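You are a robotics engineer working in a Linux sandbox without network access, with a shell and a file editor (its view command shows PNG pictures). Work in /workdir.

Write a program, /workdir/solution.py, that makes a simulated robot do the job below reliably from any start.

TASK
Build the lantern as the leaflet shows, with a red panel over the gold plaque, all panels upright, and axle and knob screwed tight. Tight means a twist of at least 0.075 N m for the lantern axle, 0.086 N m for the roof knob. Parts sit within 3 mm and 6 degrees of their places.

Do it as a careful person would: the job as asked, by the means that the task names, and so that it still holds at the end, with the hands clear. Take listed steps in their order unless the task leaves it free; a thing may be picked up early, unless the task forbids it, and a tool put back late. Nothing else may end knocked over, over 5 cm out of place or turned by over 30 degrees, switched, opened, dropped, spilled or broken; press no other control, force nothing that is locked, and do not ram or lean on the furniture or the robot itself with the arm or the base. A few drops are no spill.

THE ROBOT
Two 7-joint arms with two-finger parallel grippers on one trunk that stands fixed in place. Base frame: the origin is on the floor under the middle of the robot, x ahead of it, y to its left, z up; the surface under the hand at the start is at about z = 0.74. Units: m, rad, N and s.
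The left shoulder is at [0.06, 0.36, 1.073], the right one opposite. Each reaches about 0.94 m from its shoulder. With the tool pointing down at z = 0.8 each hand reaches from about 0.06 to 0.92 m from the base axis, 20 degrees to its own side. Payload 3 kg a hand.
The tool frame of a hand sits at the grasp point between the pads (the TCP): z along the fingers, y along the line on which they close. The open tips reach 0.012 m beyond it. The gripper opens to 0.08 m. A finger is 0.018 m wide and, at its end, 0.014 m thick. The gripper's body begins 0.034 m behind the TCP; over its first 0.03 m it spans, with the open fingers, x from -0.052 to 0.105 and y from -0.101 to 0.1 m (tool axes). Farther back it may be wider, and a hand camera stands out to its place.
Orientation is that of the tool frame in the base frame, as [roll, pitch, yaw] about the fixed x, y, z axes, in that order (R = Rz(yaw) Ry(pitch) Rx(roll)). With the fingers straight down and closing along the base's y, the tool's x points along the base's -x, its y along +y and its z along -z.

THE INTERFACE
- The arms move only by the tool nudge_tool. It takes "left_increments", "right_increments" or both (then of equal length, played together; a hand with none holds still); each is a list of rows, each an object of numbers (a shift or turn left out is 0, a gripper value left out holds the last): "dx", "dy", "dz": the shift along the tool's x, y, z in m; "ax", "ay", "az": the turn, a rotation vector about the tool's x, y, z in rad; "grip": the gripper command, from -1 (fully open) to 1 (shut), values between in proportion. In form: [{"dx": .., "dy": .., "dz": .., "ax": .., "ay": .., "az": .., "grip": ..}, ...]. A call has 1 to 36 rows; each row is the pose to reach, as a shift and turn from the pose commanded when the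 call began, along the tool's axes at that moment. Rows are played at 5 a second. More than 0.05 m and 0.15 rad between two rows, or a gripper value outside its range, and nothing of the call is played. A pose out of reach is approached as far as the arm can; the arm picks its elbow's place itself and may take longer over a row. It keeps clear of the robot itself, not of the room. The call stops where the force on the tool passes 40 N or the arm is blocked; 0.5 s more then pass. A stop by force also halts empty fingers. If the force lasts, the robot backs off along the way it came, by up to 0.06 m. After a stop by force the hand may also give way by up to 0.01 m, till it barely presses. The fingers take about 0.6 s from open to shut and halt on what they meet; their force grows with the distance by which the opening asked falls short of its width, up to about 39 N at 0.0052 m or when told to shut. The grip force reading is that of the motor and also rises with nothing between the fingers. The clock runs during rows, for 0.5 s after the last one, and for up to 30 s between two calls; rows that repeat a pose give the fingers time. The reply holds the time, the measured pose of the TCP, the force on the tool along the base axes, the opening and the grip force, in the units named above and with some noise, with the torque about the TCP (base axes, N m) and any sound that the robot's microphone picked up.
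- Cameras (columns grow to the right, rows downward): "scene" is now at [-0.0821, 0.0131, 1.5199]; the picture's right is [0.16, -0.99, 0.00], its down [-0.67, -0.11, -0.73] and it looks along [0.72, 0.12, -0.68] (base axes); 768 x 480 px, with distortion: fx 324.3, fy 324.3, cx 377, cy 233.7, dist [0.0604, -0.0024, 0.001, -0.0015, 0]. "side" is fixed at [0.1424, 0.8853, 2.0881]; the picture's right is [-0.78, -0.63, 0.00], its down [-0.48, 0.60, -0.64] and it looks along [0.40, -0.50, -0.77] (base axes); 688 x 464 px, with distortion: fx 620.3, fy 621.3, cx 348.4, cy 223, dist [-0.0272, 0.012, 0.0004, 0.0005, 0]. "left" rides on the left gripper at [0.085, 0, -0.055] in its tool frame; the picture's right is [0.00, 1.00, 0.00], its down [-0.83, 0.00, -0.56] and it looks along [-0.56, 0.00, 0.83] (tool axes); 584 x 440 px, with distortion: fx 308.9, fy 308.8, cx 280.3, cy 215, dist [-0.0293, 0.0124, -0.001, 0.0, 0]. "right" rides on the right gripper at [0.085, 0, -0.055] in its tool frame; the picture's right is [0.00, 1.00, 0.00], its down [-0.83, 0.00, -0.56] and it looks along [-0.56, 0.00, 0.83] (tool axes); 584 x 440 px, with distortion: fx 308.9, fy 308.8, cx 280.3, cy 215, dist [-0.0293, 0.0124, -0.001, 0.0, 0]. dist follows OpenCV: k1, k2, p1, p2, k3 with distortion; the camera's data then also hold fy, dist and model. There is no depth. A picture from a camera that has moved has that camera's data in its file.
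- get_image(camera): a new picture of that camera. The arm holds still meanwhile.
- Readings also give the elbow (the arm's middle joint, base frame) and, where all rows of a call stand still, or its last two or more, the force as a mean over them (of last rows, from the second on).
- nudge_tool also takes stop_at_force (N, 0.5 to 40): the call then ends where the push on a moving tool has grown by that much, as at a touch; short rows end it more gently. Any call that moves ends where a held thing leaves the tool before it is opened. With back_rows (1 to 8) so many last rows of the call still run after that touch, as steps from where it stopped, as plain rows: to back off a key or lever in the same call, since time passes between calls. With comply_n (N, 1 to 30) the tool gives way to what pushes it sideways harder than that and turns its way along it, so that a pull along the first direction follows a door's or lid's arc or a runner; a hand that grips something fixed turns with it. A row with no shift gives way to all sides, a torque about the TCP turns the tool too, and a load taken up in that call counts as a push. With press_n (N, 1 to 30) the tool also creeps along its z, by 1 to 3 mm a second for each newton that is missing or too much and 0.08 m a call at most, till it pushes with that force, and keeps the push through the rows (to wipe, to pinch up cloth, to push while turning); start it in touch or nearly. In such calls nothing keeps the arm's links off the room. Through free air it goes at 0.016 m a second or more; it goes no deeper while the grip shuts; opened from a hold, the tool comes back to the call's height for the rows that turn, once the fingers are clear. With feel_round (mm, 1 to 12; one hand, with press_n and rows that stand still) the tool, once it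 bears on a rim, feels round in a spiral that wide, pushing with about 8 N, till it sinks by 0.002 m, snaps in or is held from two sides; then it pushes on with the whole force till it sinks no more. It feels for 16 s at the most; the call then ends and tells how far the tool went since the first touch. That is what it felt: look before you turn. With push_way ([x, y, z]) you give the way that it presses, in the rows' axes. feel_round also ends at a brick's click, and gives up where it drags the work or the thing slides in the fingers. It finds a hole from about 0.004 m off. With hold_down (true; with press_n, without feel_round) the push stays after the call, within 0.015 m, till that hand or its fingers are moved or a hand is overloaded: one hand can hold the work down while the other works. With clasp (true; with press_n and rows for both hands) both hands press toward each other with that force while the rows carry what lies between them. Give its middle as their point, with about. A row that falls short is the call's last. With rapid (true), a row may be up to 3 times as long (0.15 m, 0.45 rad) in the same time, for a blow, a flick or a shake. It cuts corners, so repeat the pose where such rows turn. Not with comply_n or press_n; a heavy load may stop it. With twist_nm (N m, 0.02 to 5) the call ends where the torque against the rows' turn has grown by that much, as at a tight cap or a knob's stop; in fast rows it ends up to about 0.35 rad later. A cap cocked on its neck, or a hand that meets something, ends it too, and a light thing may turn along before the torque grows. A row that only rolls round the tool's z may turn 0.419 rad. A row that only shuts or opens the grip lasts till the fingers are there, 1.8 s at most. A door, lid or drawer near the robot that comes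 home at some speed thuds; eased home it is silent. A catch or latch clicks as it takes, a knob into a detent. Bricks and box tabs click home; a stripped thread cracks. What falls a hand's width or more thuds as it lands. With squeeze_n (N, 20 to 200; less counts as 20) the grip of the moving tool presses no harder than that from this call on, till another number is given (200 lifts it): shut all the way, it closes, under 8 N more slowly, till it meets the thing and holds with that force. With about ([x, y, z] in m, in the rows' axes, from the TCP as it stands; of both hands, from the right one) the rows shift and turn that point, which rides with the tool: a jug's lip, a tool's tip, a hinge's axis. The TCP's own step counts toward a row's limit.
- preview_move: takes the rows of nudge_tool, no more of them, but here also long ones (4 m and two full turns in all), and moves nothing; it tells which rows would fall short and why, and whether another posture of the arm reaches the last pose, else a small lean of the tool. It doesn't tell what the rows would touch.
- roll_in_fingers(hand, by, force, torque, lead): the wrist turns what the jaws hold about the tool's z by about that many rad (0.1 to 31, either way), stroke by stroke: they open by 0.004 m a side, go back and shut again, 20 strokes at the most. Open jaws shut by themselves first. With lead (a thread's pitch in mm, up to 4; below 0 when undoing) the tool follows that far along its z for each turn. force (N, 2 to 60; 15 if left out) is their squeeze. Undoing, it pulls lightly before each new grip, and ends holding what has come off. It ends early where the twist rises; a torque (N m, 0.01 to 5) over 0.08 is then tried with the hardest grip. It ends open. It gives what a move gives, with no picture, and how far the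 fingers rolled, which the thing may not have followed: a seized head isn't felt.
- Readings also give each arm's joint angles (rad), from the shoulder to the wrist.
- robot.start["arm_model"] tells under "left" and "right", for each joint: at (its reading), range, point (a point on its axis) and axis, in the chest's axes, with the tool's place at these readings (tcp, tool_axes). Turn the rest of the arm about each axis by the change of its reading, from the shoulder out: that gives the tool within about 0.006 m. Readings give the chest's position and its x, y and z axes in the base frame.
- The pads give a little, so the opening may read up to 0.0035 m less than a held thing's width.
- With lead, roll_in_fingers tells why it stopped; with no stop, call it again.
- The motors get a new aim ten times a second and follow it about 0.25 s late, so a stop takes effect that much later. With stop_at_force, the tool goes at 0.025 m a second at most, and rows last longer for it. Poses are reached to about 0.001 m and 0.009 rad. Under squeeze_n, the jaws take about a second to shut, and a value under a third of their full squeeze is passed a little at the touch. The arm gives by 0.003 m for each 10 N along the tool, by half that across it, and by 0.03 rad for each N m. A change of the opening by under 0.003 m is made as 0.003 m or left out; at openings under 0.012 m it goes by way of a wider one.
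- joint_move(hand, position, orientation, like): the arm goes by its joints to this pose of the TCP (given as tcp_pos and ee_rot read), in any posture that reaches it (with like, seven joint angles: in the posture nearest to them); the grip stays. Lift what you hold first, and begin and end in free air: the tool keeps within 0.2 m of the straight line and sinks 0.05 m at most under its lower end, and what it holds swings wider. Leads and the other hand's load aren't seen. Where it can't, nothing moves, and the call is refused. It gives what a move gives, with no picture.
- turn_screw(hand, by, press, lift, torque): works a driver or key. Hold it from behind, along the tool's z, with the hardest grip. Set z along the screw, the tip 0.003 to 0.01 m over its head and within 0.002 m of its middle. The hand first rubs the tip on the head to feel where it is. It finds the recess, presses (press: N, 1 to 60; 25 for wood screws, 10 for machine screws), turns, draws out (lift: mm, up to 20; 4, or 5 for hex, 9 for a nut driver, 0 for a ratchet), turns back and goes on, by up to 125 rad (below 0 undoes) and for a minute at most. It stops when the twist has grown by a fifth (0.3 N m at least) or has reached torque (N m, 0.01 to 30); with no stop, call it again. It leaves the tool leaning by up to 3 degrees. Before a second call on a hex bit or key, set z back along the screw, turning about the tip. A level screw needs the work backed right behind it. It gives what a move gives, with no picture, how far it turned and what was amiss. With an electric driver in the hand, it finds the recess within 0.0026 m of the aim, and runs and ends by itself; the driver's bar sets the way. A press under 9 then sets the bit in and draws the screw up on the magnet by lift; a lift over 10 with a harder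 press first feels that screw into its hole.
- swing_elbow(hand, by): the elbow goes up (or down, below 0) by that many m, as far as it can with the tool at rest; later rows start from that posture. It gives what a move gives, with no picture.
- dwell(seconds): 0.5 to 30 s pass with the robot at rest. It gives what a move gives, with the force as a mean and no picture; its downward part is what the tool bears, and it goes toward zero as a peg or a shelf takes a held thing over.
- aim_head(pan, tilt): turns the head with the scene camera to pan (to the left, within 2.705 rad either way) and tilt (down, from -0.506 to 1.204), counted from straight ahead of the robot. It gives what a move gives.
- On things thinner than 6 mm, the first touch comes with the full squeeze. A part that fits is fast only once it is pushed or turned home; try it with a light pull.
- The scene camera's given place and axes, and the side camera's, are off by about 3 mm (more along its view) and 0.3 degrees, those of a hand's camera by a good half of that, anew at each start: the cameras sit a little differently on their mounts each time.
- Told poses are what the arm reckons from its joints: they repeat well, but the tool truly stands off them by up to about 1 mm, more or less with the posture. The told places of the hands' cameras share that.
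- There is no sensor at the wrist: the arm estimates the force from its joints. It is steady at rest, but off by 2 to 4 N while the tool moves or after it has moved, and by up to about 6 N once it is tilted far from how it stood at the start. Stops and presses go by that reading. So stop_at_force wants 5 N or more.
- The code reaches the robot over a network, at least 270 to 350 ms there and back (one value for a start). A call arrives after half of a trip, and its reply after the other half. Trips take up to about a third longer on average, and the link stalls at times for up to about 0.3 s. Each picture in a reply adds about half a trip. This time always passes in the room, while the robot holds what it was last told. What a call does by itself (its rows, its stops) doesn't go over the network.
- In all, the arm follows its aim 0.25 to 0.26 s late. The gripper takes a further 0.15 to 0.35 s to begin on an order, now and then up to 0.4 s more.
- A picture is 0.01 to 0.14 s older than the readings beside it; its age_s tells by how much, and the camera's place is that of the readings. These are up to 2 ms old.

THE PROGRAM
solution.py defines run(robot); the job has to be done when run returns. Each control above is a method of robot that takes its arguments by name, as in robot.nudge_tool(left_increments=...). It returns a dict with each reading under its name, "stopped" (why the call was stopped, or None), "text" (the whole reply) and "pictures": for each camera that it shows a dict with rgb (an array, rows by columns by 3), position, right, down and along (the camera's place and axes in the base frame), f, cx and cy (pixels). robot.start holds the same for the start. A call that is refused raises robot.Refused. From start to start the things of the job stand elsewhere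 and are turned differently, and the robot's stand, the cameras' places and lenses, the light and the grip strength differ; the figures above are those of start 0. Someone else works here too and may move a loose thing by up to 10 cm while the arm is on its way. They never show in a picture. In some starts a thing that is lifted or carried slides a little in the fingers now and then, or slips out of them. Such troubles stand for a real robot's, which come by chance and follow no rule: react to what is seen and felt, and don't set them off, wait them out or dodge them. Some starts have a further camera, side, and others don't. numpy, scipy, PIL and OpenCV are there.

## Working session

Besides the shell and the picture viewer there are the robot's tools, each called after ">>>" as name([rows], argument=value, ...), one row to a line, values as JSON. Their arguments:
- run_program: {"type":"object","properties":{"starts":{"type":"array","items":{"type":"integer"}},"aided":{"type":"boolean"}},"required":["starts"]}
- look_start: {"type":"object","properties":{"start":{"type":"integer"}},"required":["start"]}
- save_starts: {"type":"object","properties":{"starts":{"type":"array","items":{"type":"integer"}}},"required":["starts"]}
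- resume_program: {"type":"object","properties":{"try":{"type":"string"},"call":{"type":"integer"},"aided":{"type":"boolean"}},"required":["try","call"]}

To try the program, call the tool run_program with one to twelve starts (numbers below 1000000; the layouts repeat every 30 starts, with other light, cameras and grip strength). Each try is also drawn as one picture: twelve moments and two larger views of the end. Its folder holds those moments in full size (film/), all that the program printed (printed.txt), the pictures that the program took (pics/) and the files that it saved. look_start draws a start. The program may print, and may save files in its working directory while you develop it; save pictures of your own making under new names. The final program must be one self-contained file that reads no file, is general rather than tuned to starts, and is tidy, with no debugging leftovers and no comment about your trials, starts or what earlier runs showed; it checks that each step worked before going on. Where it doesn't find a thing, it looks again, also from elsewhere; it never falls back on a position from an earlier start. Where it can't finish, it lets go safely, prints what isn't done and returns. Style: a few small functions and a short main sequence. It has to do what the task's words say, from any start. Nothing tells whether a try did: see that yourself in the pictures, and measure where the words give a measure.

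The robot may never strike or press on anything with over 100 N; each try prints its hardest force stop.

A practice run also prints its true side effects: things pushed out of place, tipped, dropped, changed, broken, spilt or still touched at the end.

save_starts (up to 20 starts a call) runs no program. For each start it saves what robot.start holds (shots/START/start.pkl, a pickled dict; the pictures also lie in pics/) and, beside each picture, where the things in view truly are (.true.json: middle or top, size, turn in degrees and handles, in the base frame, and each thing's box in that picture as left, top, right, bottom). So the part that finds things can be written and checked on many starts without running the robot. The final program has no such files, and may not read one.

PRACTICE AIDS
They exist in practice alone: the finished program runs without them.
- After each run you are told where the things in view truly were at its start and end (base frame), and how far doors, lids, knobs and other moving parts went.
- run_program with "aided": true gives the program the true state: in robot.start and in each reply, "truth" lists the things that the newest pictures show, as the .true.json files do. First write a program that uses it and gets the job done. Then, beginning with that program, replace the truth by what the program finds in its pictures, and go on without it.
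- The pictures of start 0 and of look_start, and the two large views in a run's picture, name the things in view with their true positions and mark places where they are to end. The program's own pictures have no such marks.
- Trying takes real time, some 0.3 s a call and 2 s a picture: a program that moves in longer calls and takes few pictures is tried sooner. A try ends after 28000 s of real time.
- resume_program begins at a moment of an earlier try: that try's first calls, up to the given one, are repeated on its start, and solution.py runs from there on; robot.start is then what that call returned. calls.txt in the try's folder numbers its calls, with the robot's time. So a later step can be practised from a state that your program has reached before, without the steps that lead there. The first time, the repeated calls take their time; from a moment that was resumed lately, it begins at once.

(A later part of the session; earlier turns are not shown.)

```bash
cd /workdir && cmp solution.py solution_v13.py && echo same && ls runs | tail -30 && cat t88.py && cat t85.py
```

```text
same
035_start225
036_start230
036_start233
036_start234
036_start236
037_start238
037_start239
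037_start240
037_start241
037_start242
037_start243
037_start244
037_start245
037_start246
037_start247
037_start248
037_start249
038_start233
039_start250
039_start251
039_start252
039_start253
039_start254
039_start255
039_start256
039_start257
039_start258
039_start259
039_start260
039_start261
# for each run: the last hand picture with the open lantern (before the roof) and the last picture (knob)
from cs import *
import sys
A=[];B=[]
for r in sorted(x.split('/')[1] for x in glob.glob(f'runs/{sys.argv[1]}*')):
    names=sorted(f.split('/')[-1][:-4] for f in glob.glob(f'runs/{r}/pics/*.png') if 'scene' not in f and 'side' not in f)
    def im(n): return cv2.imread(f'runs/{r}/pics/{n}.png')[::-1,::-1]
    def teal(n): i=im(n).astype(float); return ((i[...,1]>1.5*i[...,2])&(i[...,0]>1.3*i[...,2])&(i[...,1]>i[...,0])&(i[...,1]>70)).mean()
    n=next((n for n in names[::-1] if teal(n)>.002),names[-1])
    for L,k in((A,n),(B,names[-1])):
        o=cv2.resize((255*(im(k)/255.)**.75).astype(np.uint8),(400,301),interpolation=cv2.INTER_AREA); cv2.putText(o,r[9:]+' '+k,(5,18),0,.55,(0,0,255),2); L.append(o)
sheet(A,4); sheet(B,4,'/workdir/tmp/b.png')
# true end poses (copied from the run reports) against the places that the base gives
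import numpy as np,re
D={238:("0.621 0.0 -159","0.622 -0.004 0.622 -0.005 0.623 -0.005 -159","0.635 0.079 -39 0.556 0.049 21 0.542 -0.035 -39 0.609 -0.088 -100 0.702 0.027 -99 0.689 -0.058 -39","0.596 0.064 -159 0.549 0.006 -99 0.576 -0.061 -39 0.65 -0.074 -159 0.696 -0.014 -99 0.669 0.053 -39"),
239:("0.614 0.041 70","0.609 0.042 0.609 0.042 0.61 0.042 -170","0.639 0.123 -50 0.693 0.057 10 0.664 -0.022 -50 0.58 -0.037 -109 0.526 0.028 -50 0.555 0.108 10","0.679 0.018 -110 0.665 0.09 -50 0.597 0.115 -169 0.541 0.067 -110 0.554 -0.005 -51 0.623 -0.029 -170"),
240:("0.639 0.029 -117","0.644 0.027 0.644 0.027 0.643 0.028 122","0.597 0.099 3 0.558 0.024 -57 0.604 -0.048 -117 0.688 -0.044 -58 0.728 0.031 3 0.682 0.103 -58","0.577 0.062 -117 0.581 -0.013 -58 0.646 -0.046 -178 0.709 -0.006 -118 0.704 0.068 -57 0.641 0.102 -178"),
241:("0.604 -0.032 121","0.6 -0.035 0.601 -0.035 0.6 -0.035 -178","0.685 -0.033 2 0.641 0.04 -58 0.556 0.038 1 0.516 -0.037 -59 0.559 -0.109 0 0.645 -0.108 -59","0.663 0.004 -59 0.597 0.039 1 0.536 0.001 -118 0.537 -0.072 -59 0.601 -0.109 1 0.665 -0.07 62"),
242:("0.611 -0.022 -122","0.615 -0.024 0.616 -0.024 0.615 -0.024 -2","0.57 -0.096 -122 0.53 -0.02 -63 0.575 0.051 -2 0.661 0.048 -62 0.7 -0.028 -2 0.654 -0.099 -63","0.552 0.016 -122 0.551 -0.059 -62 0.612 -0.098 178 0.678 -0.063 -123 0.681 0.01 -62 0.619 0.05 -2"),
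243:("0.621 0.021 -123","0.624 0.019 0.624 0.018 0.624 0.018 56","0.586 0.094 -3 0.539 0.024 -64 0.577 -0.053 -124 0.663 -0.057 -64 0.71 0.014 -3 0.671 0.089 56","0.563 0.059 -124 0.559 -0.014 -64 0.621 -0.056 177 0.687 -0.022 -123 0.691 0.05 -63 0.63 0.092 176"),
244:("0.629 0.021 -13","0.63 0.025 0.63 0.025 0.63 0.025 -12","0.713 0.007 -13 0.656 -0.056 -73 0.573 -0.038 -12 0.547 0.044 -73 0.605 0.106 -12 0.687 0.088 -73","0.615 -0.047 168 0.684 -0.024 -132 0.7 0.048 -72 0.645 0.097 167 0.577 0.075 -133 0.56 0.002 -72"),
245:("0.54 0.115 -101","0.545 0.115 0.545 0.114 0.544 0.114 -42","0.528 0.031 -102 0.463 0.088 -42 0.48 0.17 19 0.561 0.198 -41 0.624 0.142 -102 0.608 0.058 -41","0.471 0.129 -102 0.494 0.06 -41 0.567 0.044 -161 0.616 0.099 -101 0.594 0.169 -42 0.52 0.184 -161"),
246:("0.631 0.008 -176","0.631 0.004 0.631 0.004 0.632 0.005 64","0.669 0.081 -56 0.585 0.075 4 0.547 -0.001 63 0.593 -0.072 3 0.678 -0.066 -57 0.717 0.01 4","0.627 0.078 -176 0.565 0.037 -117 0.569 -0.036 -57 0.636 -0.069 -177 0.698 -0.028 -117 0.693 0.046 -56"),
247:("0.63 0.005 142","0.626 0.001 0.627 0.002 0.627 0.001 -98","0.705 0.033 22 0.639 0.085 -39 0.559 0.054 22 0.548 -0.031 -38 0.615 -0.083 -97 0.693 -0.051 -38","0.672 0.059 -38 0.599 0.07 -158 0.553 0.013 -98 0.581 -0.056 -38 0.654 -0.067 -158 0.7 -0.008 -98"),
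248:("0.634 -0.008 83","0.629 -0.008 0.63 -0.007 0.63 -0.008 -37","0.639 0.077 -36 0.707 0.026 24 0.697 -0.058 -37 0.619 -0.091 -97 0.551 -0.041 -36 0.561 0.044 23","0.702 -0.015 83 0.673 0.052 -37 0.599 0.06 23 0.556 0.002 83 0.585 -0.066 -37 0.658 -0.074 24"),
249:("0.57 -0.077 165","0.569 -0.081 0.568 -0.082 0.568 -0.082 164","0.629 -0.022 45 0.547 0.0 -15 0.487 -0.059 44 0.507 -0.142 -16 0.65 -0.104 -15 0.59 -0.164 45","0.589 -0.011 165 0.517 -0.028 45 0.497 -0.099 -76 0.548 -0.152 -15 0.621 -0.133 -135 0.64 -0.062 -75")}
h=lambda a:np.array([np.cos(np.radians(a)),np.sin(np.radians(a))]); w=lambda a,p:(a+p/2)%p-p/2
def check(s,v):
    b,m,po,pa=[np.array(x.split(),float) for x in v]; po=po.reshape(6,3); pa=pa.reshape(6,3); plq=b[2]-90; c=b[:2]-.0045*h(plq)
    e=[np.linalg.norm(m[k:k+2]-c) for k in(0,2,4)]
    ep=[min(np.linalg.norm(p[:2]-c-.085*h(plq+30+60*k)) for k in range(6)) for p in po]
    side=[int(np.argmin([np.linalg.norm(p[:2]-c-.0736*h(plq+60*k)) for k in range(6)])) for p in pa]
    ea=[np.linalg.norm(p[:2]-c-.0736*h(plq+60*k)) for p,k in zip(pa,side)]
    print(s,'mm: axis parts %.1f posts %.1f panels %.1f'%(max(e)*1e3,max(ep)*1e3,max(ea)*1e3),'deg: %.0f'%abs(w(np.r_[po[:,2],pa[:,2],m[6]]-b[2],60)).max(),'red on sides',sorted(side[::2]),'yellow',sorted(side[1::2]))
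if __name__=='__main__':
    for s,v in D.items(): check(s,v)
```

View /workdir/runs/039_start258/film.png

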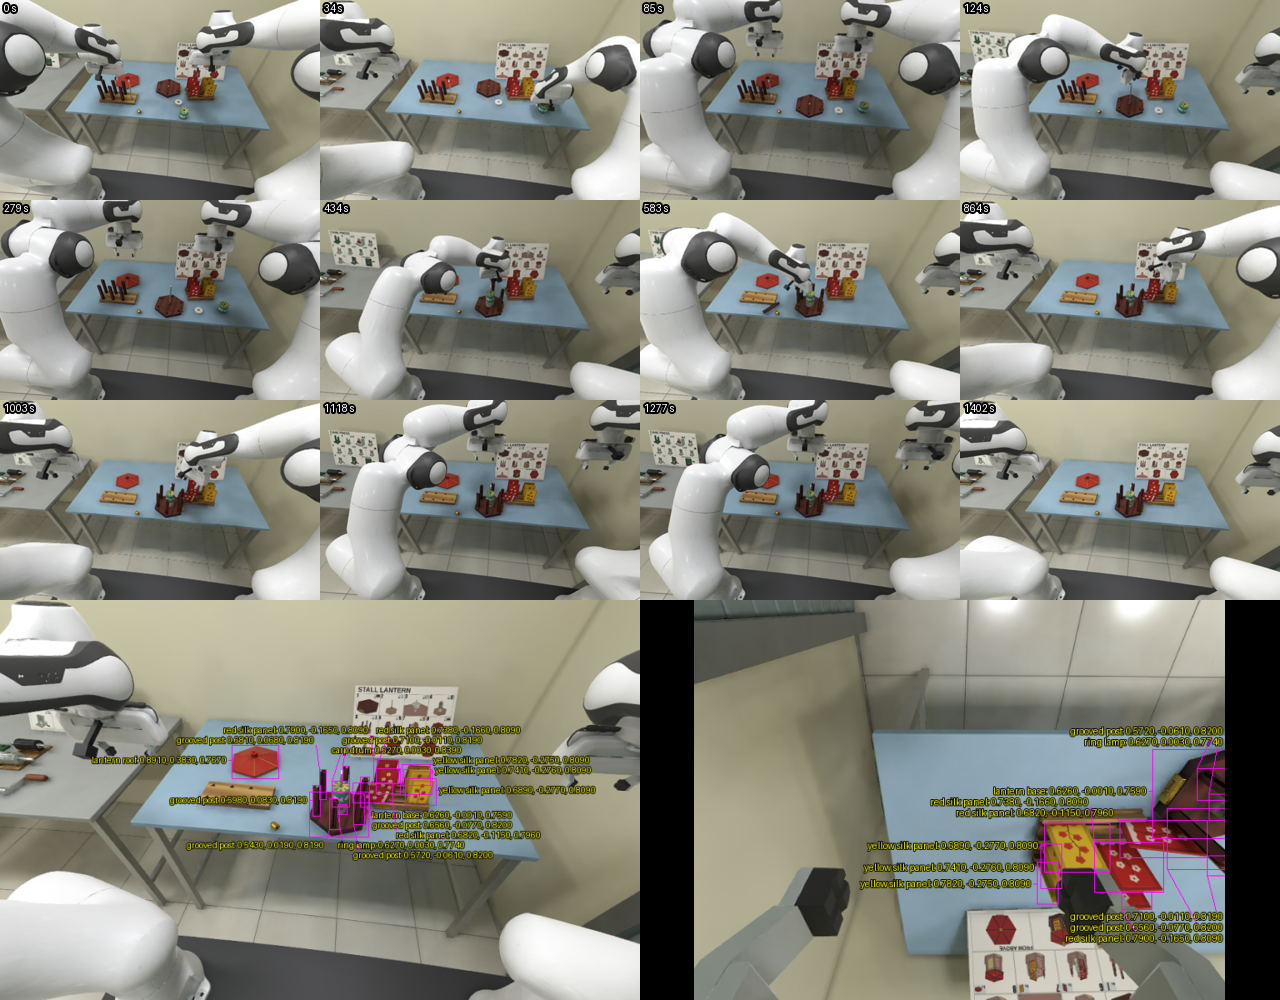

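```bash
cd /workdir && python t88.py 039; ls runs/039_start250; echo; cat runs/039_start258/printed.txt | tail -40; for s in 250 251 252 253 254 255 256 257 259 260 261; do echo == $s; cat runs/039_start$s/printed.txt | tail -30; done
```

```text
calls.txt
film
film.png
pics
printed.txt
solution.py

done: finding the parts
done: bringing the base within reach
the axle is within 0.3 mm of its seat and turns no deeper
done: axle
done: finding the plaque
done: lamp
done: drum
done: post in socket 1
done: post in socket 2
done: post in socket 3
done: post in socket 4
trouble: the post 5 has slipped out of the fingers
done: post in socket 5
done: post in socket 6
trouble: the red panel 1 has slipped out of the fingers
trouble: no hand gets at the red panel 1
trouble: no hand gets at the red panel 1
trouble: no hand gets at the red panel 1
trouble: no hand gets at the red panel 1
trouble: no hand gets at the red panel 1
trouble: no hand gets at the red panel 1
trouble: no hand gets at the red panel 1
Stopped: no success in 8 tries. Not done: red panel on side 1, red panel on side 3, red panel on side 5, yellow panel on side 2, yellow panel on side 4, yellow panel on side 6, roof, knob
== 250
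done: finding the parts
trouble: the drum isn't seen where it was
done: bringing the base within reach
the axle is within 0.5 mm of its seat and takes the full twist
done: axle
done: finding the plaque
done: lamp
done: drum
done: post in socket 1
done: post in socket 2
done: post in socket 3
done: post in socket 4
done: post in socket 5
done: post in socket 6
done: red panel on side 1
done: red panel on side 3
done: red panel on side 5
done: yellow panel on side 2
done: yellow panel on side 4
done: yellow panel on side 6
done: roof
the knob is within 1.5 mm of its seat and takes the full twist
done: knob
== 251
done: finding the parts
done: bringing the base within reach
the axle is within 0.7 mm of its seat and takes the full twist
done: axle
done: finding the plaque
done: lamp
done: drum
done: post in socket 1
done: post in socket 2
done: post in socket 3
done: post in socket 4
done: post in socket 5
done: post in socket 6
done: red panel on side 1
done: red panel on side 3
done: red panel on side 5
done: yellow panel on side 2
done: yellow panel on side 4
done: yellow panel on side 6
done: roof
the knob is within 0.3 mm of its seat and takes the full twist
done: knob
== 252
done: finding the parts
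trouble: the drum has slipped out of the fingers
done: bringing the base within reach
the axle is within 0.3 mm of its seat and turns no deeper
done: axle
done: finding the plaque
done: lamp
done: drum
done: post in socket 1
done: post in socket 2
done: post in socket 3
done: post in socket 4
done: post in socket 5
done: post in socket 6
done: red panel on side 1
done: red panel on side 3
done: red panel on side 5
done: yellow panel on side 2
done: yellow panel on side 4
done: yellow panel on side 6
done: roof
the knob is within 1.5 mm of its seat and takes the full twist
done: knob
== 253
done: finding the parts
done: bringing the base within reach
the axle is within 1.3 mm of its seat and turns no deeper
done: axle
done: finding the plaque
done: lamp
done: drum
done: post in socket 1
trouble: the post 2 has slipped out of the fingers
done: post in socket 2
done: post in socket 3
done: post in socket 4
done: post in socket 5
done: post in socket 6
done: red panel on side 1
done: red panel on side 3
done: red panel on side 5
done: yellow panel on side 2
done: yellow panel on side 4
done: yellow panel on side 6
done: roof
the knob is within 1.7 mm of its seat and takes the full twist
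done: knob
== 254
done: finding the parts
done: bringing the base within reach
the axle is within 0.5 mm of its seat and turns no deeper
done: axle
done: finding the plaque
done: lamp
done: drum
done: post in socket 1
done: post in socket 2
done: post in socket 3
done: post in socket 4
done: post in socket 5
done: post in socket 6
done: red panel on side 1
done: red panel on side 3
done: red panel on side 5
done: yellow panel on side 2
done: yellow panel on side 4
done: yellow panel on side 6
done: roof
the knob is within 0.2 mm of its seat and takes the full twist
done: knob
== 255
done: finding the parts
trouble: the lamp isn't seen where it was
done: bringing the base within reach
the axle is within 0.7 mm of its seat and turns no deeper
done: axle
done: finding the plaque
done: lamp
done: drum
done: post in socket 1
trouble: the post 2 has slipped out of the fingers
done: post in socket 2
done: post in socket 3
done: post in socket 4
trouble: the post 6 has slipped out of the fingers
done: post in socket 5
done: post in socket 6
done: red panel on side 1
trouble: the red panel 2 has slipped out of the fingers
trouble: the red panel 2 has slipped out of the fingers
done: red panel on side 3
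done: red panel on side 5
done: yellow panel on side 2
done: yellow panel on side 4
done: yellow panel on side 6
done: roof
the knob is within 0.1 mm of its seat and takes the full twist
done: knob
== 256
done: finding the parts
done: bringing the base within reach
the axle is within 0.6 mm of its seat and turns no deeper
done: axle
done: finding the plaque
done: lamp
done: drum
done: post in socket 1
done: post in socket 2
done: post in socket 3
done: post in socket 4
done: post in socket 5
done: post in socket 6
done: red panel on side 1
done: red panel on side 3
done: red panel on side 5
done: yellow panel on side 2
done: yellow panel on side 4
done: yellow panel on side 6
done: roof
the knob is within 0.3 mm of its seat and takes the full twist
done: knob
== 257
done: finding the parts
done: bringing the base within reach
trouble: the left hand met something on its way to the axle
the axle is within 1.8 mm of its seat and takes the full twist
done: axle
done: finding the plaque
done: lamp
done: drum
done: post in socket 1
done: post in socket 2
done: post in socket 3
done: post in socket 4
done: post in socket 5
done: post in socket 6
done: red panel on side 1
done: red panel on side 3
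done: red panel on side 5
done: yellow panel on side 2
done: yellow panel on side 4
done: yellow panel on side 6
done: roof
the knob is within 2.0 mm of its seat and takes the full twist
done: knob
== 259
done: finding the parts
trouble: the left hand stopped in row 12 (left hand): the force on the tool passed its limit at 40 N (the readings are from after the stop); the commanded pose is now the measured one
done: bringing the base within reach
the axle is within 0.3 mm of its seat and takes the full twist
done: axle
done: finding the plaque
done: lamp
done: drum
done: post in socket 1
done: post in socket 2
done: post in socket 3
done: post in socket 4
done: post in socket 5
done: post in socket 6
done: red panel on side 1
done: red panel on side 3
done: red panel on side 5
trouble: the yellow panel 1 has slipped out of the fingers
done: yellow panel on side 2
done: yellow panel on side 4
done: yellow panel on side 6
done: roof
the knob is within 1.5 mm of its seat and takes the full twist
done: knob
== 260
done: finding the parts
done: bringing the base within reach
the axle is within 0.3 mm of its seat and takes the full twist
done: axle
done: finding the plaque
trouble: the lamp has slipped out of the fingers
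done: lamp
trouble: the drum has slipped out of the fingers
done: drum
done: post in socket 1
done: post in socket 2
done: post in socket 3
done: post in socket 4
done: post in socket 5
done: post in socket 6
done: red panel on side 1
done: red panel on side 3
done: red panel on side 5
done: yellow panel on side 2
done: yellow panel on side 4
done: yellow panel on side 6
done: roof
the knob is within 0.4 mm of its seat and takes the full twist
done: knob
== 261
done: finding the parts
done: bringing the base within reach
the axle is within 1.1 mm of its seat and takes the full twist
done: axle
done: finding the plaque
done: lamp
trouble: the drum isn't seen where it was
done: drum
done: post in socket 1
done: post in socket 2
done: post in socket 3
done: post in socket 4
done: post in socket 5
done: post in socket 6
done: red panel on side 1
done: red panel on side 3
done: red panel on side 5
done: yellow panel on side 2
done: yellow panel on side 4
done: yellow panel on side 6
done: roof
the knob is within 0.6 mm of its seat and takes the full twist
done: knob
```

View /workdir/tmp/a.png

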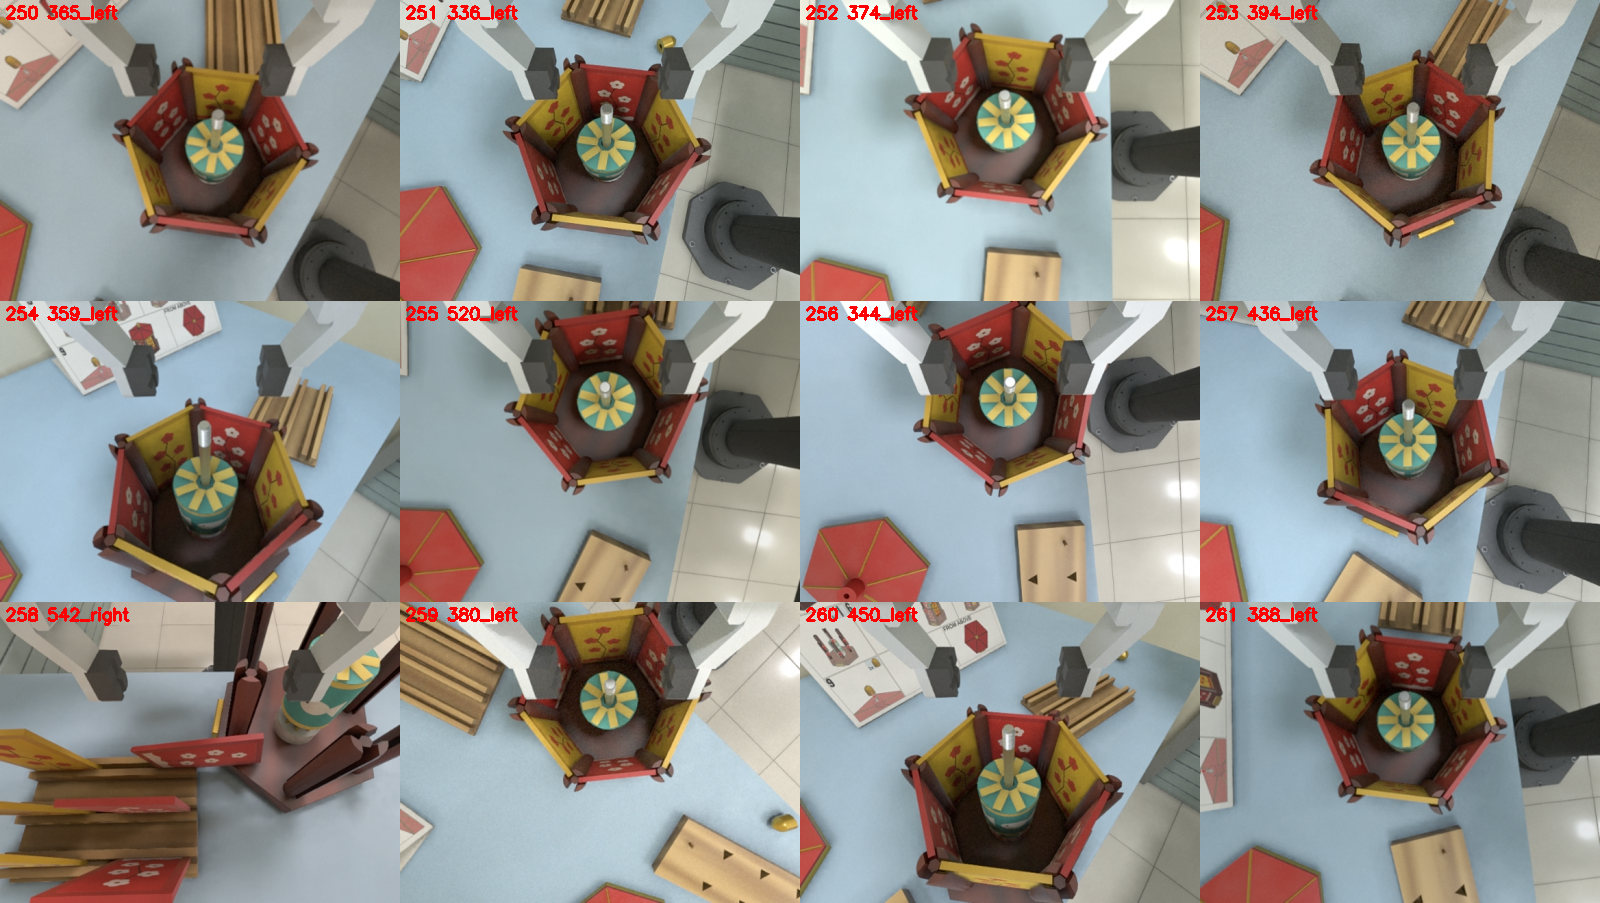

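View /workdir/tmp/b.png

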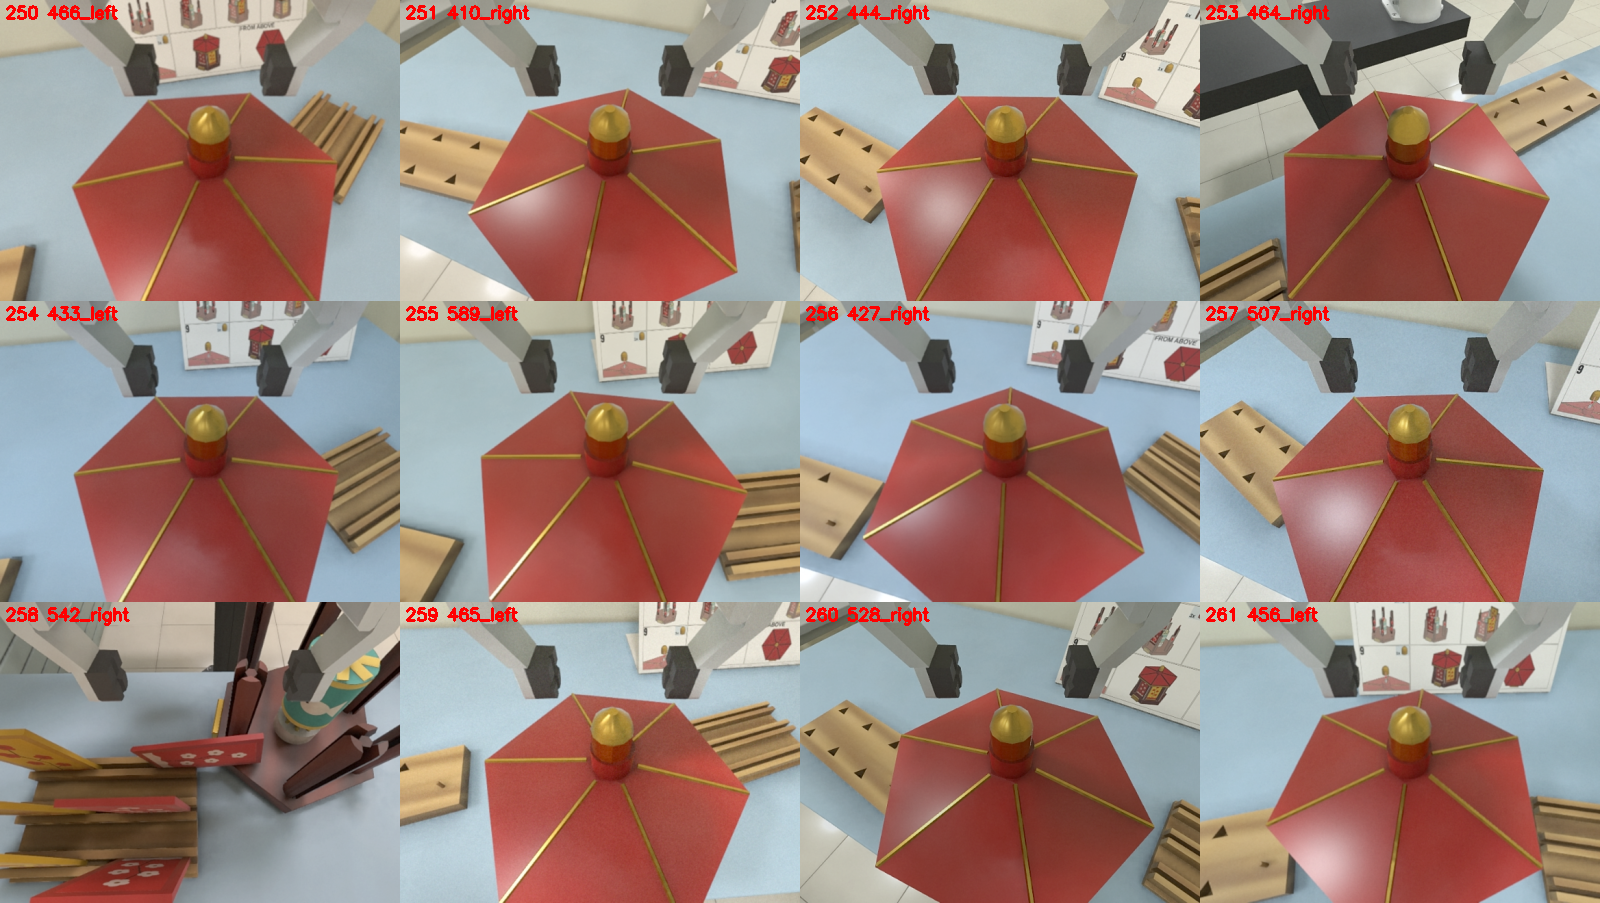

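```bash
cd /workdir && ls src; wc -l src/*; cat build.py; grep -n "no hand gets" -r src; grep -n "^def \|^class \|^    def " solution.py
```

```text
a_head.py
c_view.py
d_models.py
e_search.py
f_hand.py
g_scene.py
h_look.py
i_handle.py
j_steps.py
k_main.py
z_dev.py
  116 src/a_head.py
  107 src/c_view.py
  168 src/d_models.py
  146 src/e_search.py
  183 src/f_hand.py
  205 src/g_scene.py
  257 src/h_look.py
  281 src/i_handle.py
  139 src/j_steps.py
   85 src/k_main.py
  105 src/z_dev.py
 1792 total
# build.py [dev [RUN CALL] [NAME=VALUE ...]]
import glob,sys
s=''.join(open(f).read() for f in sorted(glob.glob('/workdir/src/[a-y]_*.py')))
a=[x for x in sys.argv if '=' not in x]
if 'dev' in a: s+='\n\n'+open('/workdir/src/z_dev.py').read()+''.join(x+'\n' for x in sys.argv if '=' in x)
if len(a)>3: s+=f"RESUME = {open(glob.glob(f'/workdir/runs/{a[2]}*/state_{int(a[3]):04d}.pkl')[0],'rb').read()!r}\n"
open('/workdir/solution.py','w').write(s); compile(s,'s','exec'); print(len(s.split('\n')),'lines')
src/g_scene.py:196:            raise OutOfReach(f"no hand gets at the {part.name}")
src/i_handle.py:106:        raise OutOfReach(f"no hand gets at the {thing.name}")
src/i_handle.py:135:    raise OutOfReach(f"no hand gets at the {part.name}")
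src/i_handle.py:158:    """The hand, grip and place for a part; one that no hand gets at is drawn free first, unless that would topple it."""
src/h_look.py:158:        raise OutOfReach(f"no hand gets over the {thing.name}")
14:class Trouble(Exception):
18:class OutOfReach(Trouble):
22:def turn(vector):
26:def rotvec(matrix):
30:def squared(axes):
35:def heading(angle):
40:def bearing(vector):
44:def wrap(angle, period=2 * PI):
48:def norm(vector):
52:def unit(vector):
56:def at(point, z):
60:class Pose:
63:    def __init__(self, p, R=np.eye(3)):
66:    def __matmul__(self, other):
71:    def inverse(self):
74:    def shifted(self, vector):
78:    def yaw(self):
82:class Grip(Pose):
85:    def __init__(self, p, R, width, cost=0):
90:def standing(point, yaw=0.0):
94:def down(yaw, lean=0.0):
99:def tilt(axes):
104:def between(first, last, part):
122:class View:
125:    def __init__(self, picture, shift=(0, 0, 0)):
135:    def project(self, points):
144:    def without(self, *bodies):
153:def sample(image, pixels):
158:def find_edges(view, points, tangents, contrast, reach):
184:def fit(views, shape, pose, spread, frame=None, start=0, reaches=(12, 8, 5, 3, 2, 2)):
192:    def moved(x):
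213:def best_of(fits):
217:def best_fit(views, shape, pose, spread, frame=None):
230:def edge(first, last, count, contrast=ANY):
237:def arc(radius, z, count, contrast=ANY, first=0.0, last=2 * PI):
243:def ring(radius, z, sides=16, first=0.0):
247:def outline(corners, count, contrast=ANY):
251:def half_seen(eye, radius):
255:def flanks(eye, radius, low, high, count, contrast=ANY):
261:def near_rim(eye, radius, z, count, contrast=ANY):
265:def far_rim(eye, radius, z, count, contrast=ANY):
269:def silhouette(eye, points, spacing, contrast):
279:def box(x, y, low, high):
283:def base_shape(eye):
293:def axle_shape(eye):
302:def lamp_shape(eye):
307:def drum_shape(eye):
313:def post_shape(eye):
334:def panel_shape(eye, contrast, held=False):
344:def seated_panel_shape(eye):
348:def roof_shape(eye):
357:def knob_shape(eye):
362:def block_shape(eye):
366:def comb_shape(eye):
370:def tip_shape(eye, low):
375:def group(*members):
381:def pads_shape(eye):
403:def classify(view):
414:class Map:
417:    def __init__(self, views):
420:    def hide(self, bodies):
423:    def look_up(self, colour, points):
429:    def share(self, colour, points):
433:    def layer(self, colour, z):
438:    def search(self, probes, yaws, allowed=1):
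453:def lattice(xs, ys, zs):
457:def rim(x, y, z):
461:def hexagon(radius, z):
483:def plain_mark(colour, chart, pose):
488:def vanes_mark(chart, pose):
495:def blotches(view, colour):
506:def covered(clues, pixels):
514:def hunt(views, clues, part, places):
518:    def score(p, turns):
540:def finger(opening, side):
553:class Hand:
554:    def __init__(self, robot, name):
566:    def read(self, reply):
572:    def look(self):
578:    def bodies(self):
583:    def hiding(self):
587:    def twist(self, tool, near=None):
592:    def joints(self, tool):
598:    def stretch(self, tool):
601:    def bend(self, tool):
608:    def wrist(self, tool):
615:    def body(self, tool, opening):
619:    def failure(self, what):
624:    def nudge(self, rows, **options):
633:    def move(self, *poses, opening=None, pace=0.045, **options):
653:    def touch(self, goal, force=6):
657:    def way_to(self, goal, count, detour=0.0):
666:    def is_at(self, goal):
669:    def swing_over(self, goal):
678:    def follow(self, way, goal, cramp=2.2, **options):
689:    def travel(self, goal, height, **options):
692:    def go_aside(self):
695:    def within_reach(self, tool):
700:    def settle(self, tool, slack, point=(0, 0, 0)):
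709:    def open(self, opening):
713:    def shut(self, force=200):
716:    def carrying(self, pose):
723:def cylinder(radius, low, high, sides=12):
727:def across(width, heights, yaws=CIRCLE, out=0.0):
733:class Thing:
736:    def __init__(self, name, colour, shape, bodies, width=0, grip=0, yaws=ROUND, leans=(0,), **more):
757:    def rise_over(self, seat):
762:def all_things():
794:def cells(points):
800:def relief(things):
808:def distance_to(mask):
812:class Room:
815:    def __init__(self, things):
819:    def cost(self, hand, tool, opening):
833:    def raised(self, hand, way):
843:class Scene:
846:    def __init__(self, robot):
855:    def bar(self, least):
859:    def others(self, *things):
862:    def holder(self, part):
865:    def parts(self, kind):
868:    def riders(self, thing):
874:    def nearest_hand(self, part):
877:    def put(self, thing, pose):
883:    def travel(self, hand, goal, opening=None):
890:    def cross(self, hand, goal, opening=None):
896:    def carry(self, hand, goal):
905:    def plan(self, part, places, grips):
920:def distance_to_way(first, last):
932:def fit_standing(views, shape, play, pose, reach):
937:def fit_knob(views, knob, middle):
943:def near(point, reach):
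947:def find(scene, chart, thing, allowed):
979:def find_plaque(scene, chart):
988:def find_table(scene, chart):
998:def survey(scene, all_round=False):
1027:def clear_view(scene, hand, thing):
1031:    def distance(other):
1038:def see(scene, hand, part, reach):
1050:def see_held(hand, view):
1064:def see_lantern(scene, views, marks, point):
1075:def look_over(scene, thing, stands, count=1):
1092:def clues_to(scene, view, part):
1094:    def beside(things, pixels=7):
1104:def at_rest(part, pose):
1112:def rests(part, middle):
1118:def fit_any_way(scene, views, part, poses, flips=(0, PI)):
1123:    def closely(pose):
1127:    def merit(result):
1135:def far_guess(scene, views, part):
1143:def locate(scene, part, far_views):
1164:def height_over_seat(scene, views, part, doubt=0.0):
1173:def views_round(scene, hand, part):
1185:def take(scene, part, hand, grip):
1205:def let_go(hand):
1212:def set_down(scene, hand, place):
1220:def free_spots(scene, part, allowed=True):
1238:def same_way_up(part, spots):
1243:def easiest(scene, hand, places):
1247:    def cost(place):
1256:def lay_down(scene, hand):
1264:def is_lying(part):
1268:def grips_on(part):
1272:def shift(scene, part, hand, grip, place):
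1277:def drag(scene, thing, points, way):
1281:    def cost(hand, tool):
1298:def draw_free(scene, part):
1305:    def blocked(way):
1309:    def handy(way):
1320:def hand_over(scene, giver):
1329:    def best_grip():
1339:def plan_pick(scene, part, places=None):
1350:def move_aside(scene, part, allowed):
1354:def take_for(scene, part, places):
1363:def over(scene, hand, seat, z):
1368:def line_up(scene, hand, seat, entry, hover, marks):
1384:def lower(hand, depth, feel):
1389:    def left_to_go():
1403:def insert(scene, hand, seat, marks, entry, hover, depth):
1414:def is_seated(scene, hand, part, glance=False):
1421:def mount(scene, part, seats, marks, entry, hover, depth):
1434:def roll(scene, hand, part, by):
1448:def screw(scene, part):
1466:def on_axis(z, yaws=ROUND):
1470:def working_spot(scene):
1485:def see_knob(scene, knob):
1496:def stand_up(scene, knob, allowed):
1514:def clear_way(scene, here, goal):
1518:    def in_the_way(part):
1528:def bring_base_near(scene):
1541:def fit_axle(scene, axle):
1552:def thread_on(scene, part, z, hover):
1558:def set_post(scene, post, socket):
1563:def set_panel(scene, panel, side):
1571:def put_roof(scene, roof):
1583:def ready_knob(scene, knob):
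1595:def screw_knob(scene, knob):
1605:def put_away(scene):
1611:def free_hands(scene):
1622:def recover(scene, new_grip):
1641:def next_part(scene, kind):
1643:    def turn_of(part):
1649:def attempt(scene, kind, step):
1675:def run(robot):
```

```bash
cd /workdir && wc -l runs/039_start258/calls.txt; sed -n '1,5p' runs/039_start258/calls.txt | cut -c1-200; tail -190 runs/039_start258/calls.txt | cut -c1-150 | head -110
```

```text
499 runs/039_start258/calls.txt
1 1.9 s nudge_tool
2 4.4 s nudge_tool
3 4.7 s get_image
4 5.3 s get_image
5 5.8 s get_image
310 886.2 s nudge_tool
311 886.5 s get_image
312 887.0 s get_image
313 889.8 s nudge_tool
314 892.2 s nudge_tool
315 892.5 s get_image
316 893.0 s get_image
317 896.9 s nudge_tool
318 900.7 s nudge_tool
319 901.0 s get_image
320 901.5 s get_image
321 902.0 s get_image
322 922.9 s nudge_tool
323 926.7 s nudge_tool
324 927.1 s get_image
325 931.5 s nudge_tool
326 931.8 s get_image
327 936.2 s nudge_tool
328 936.6 s get_image
329 946.8 s nudge_tool
330 951.1 s nudge_tool
331 954.7 s nudge_tool
332 958.0 s nudge_tool
333 958.3 s get_image
334 962.7 s nudge_tool
335 963.0 s get_image
336 969.0 s nudge_tool
337 970.5 s nudge_tool
338 970.8 s get_image
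339 980.8 s nudge_tool
340 985.4 s nudge_tool
341 988.8 s nudge_tool
342 992.2 s nudge_tool
343 992.6 s get_image
344 996.8 s nudge_tool
345 997.1 s get_image
346 1003.2 s nudge_tool
347 1004.6 s nudge_tool
348 1005.0 s get_image
349 1009.7 s nudge_tool
350 1010.9 s nudge_tool
351 1012.7 s nudge_tool
352 1013.8 s nudge_tool
353 1015.0 s nudge_tool
354 1019.3 s nudge_tool
355 1022.5 s nudge_tool
356 1025.5 s nudge_tool
357 1025.8 s get_image
358 1026.3 s get_image
359 1029.1 s nudge_tool
360 1031.6 s nudge_tool
361 1032.0 s get_image
362 1032.5 s get_image
363 1036.4 s nudge_tool
364 1040.2 s nudge_tool
365 1040.6 s get_image
366 1041.1 s get_image
367 1041.6 s get_image
368 1061.4 s nudge_tool
369 1065.2 s nudge_tool
370 1065.5 s get_image
371 1069.9 s nudge_tool
372 1070.3 s get_image
373 1074.5 s nudge_tool
374 1074.9 s get_image
375 1079.2 s nudge_tool
376 1080.4 s nudge_tool
377 1082.3 s nudge_tool
378 1083.3 s nudge_tool
379 1084.6 s nudge_tool
380 1090.8 s nudge_tool
381 1092.0 s nudge_tool
382 1093.9 s nudge_tool
383 1095.7 s nudge_tool
384 1098.9 s nudge_tool
385 1102.1 s nudge_tool
386 1102.4 s get_image
387 1103.0 s get_image
388 1105.7 s nudge_tool
389 1108.2 s nudge_tool
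390 1108.5 s get_image
391 1109.0 s get_image
392 1113.0 s nudge_tool
393 1116.8 s nudge_tool
394 1117.2 s get_image
395 1117.7 s get_image
396 1118.2 s get_image
397 1138.4 s nudge_tool
398 1142.0 s nudge_tool
399 1142.4 s get_image
400 1146.6 s nudge_tool
401 1147.0 s get_image
402 1151.2 s nudge_tool
403 1151.5 s get_image
404 1155.8 s nudge_tool
405 1157.8 s nudge_tool
406 1159.6 s nudge_tool
407 1160.6 s nudge_tool
408 1161.9 s nudge_tool
409 1168.1 s nudge_tool
410 1169.3 s nudge_tool
411 1170.6 s nudge_tool
412 1175.4 s joint_move
413 1177.1 s nudge_tool
414 1180.1 s nudge_tool
415 1183.2 s nudge_tool
416 1183.5 s get_image
417 1184.0 s get_image
418 1186.8 s nudge_tool
419 1189.2 s nudge_tool
```

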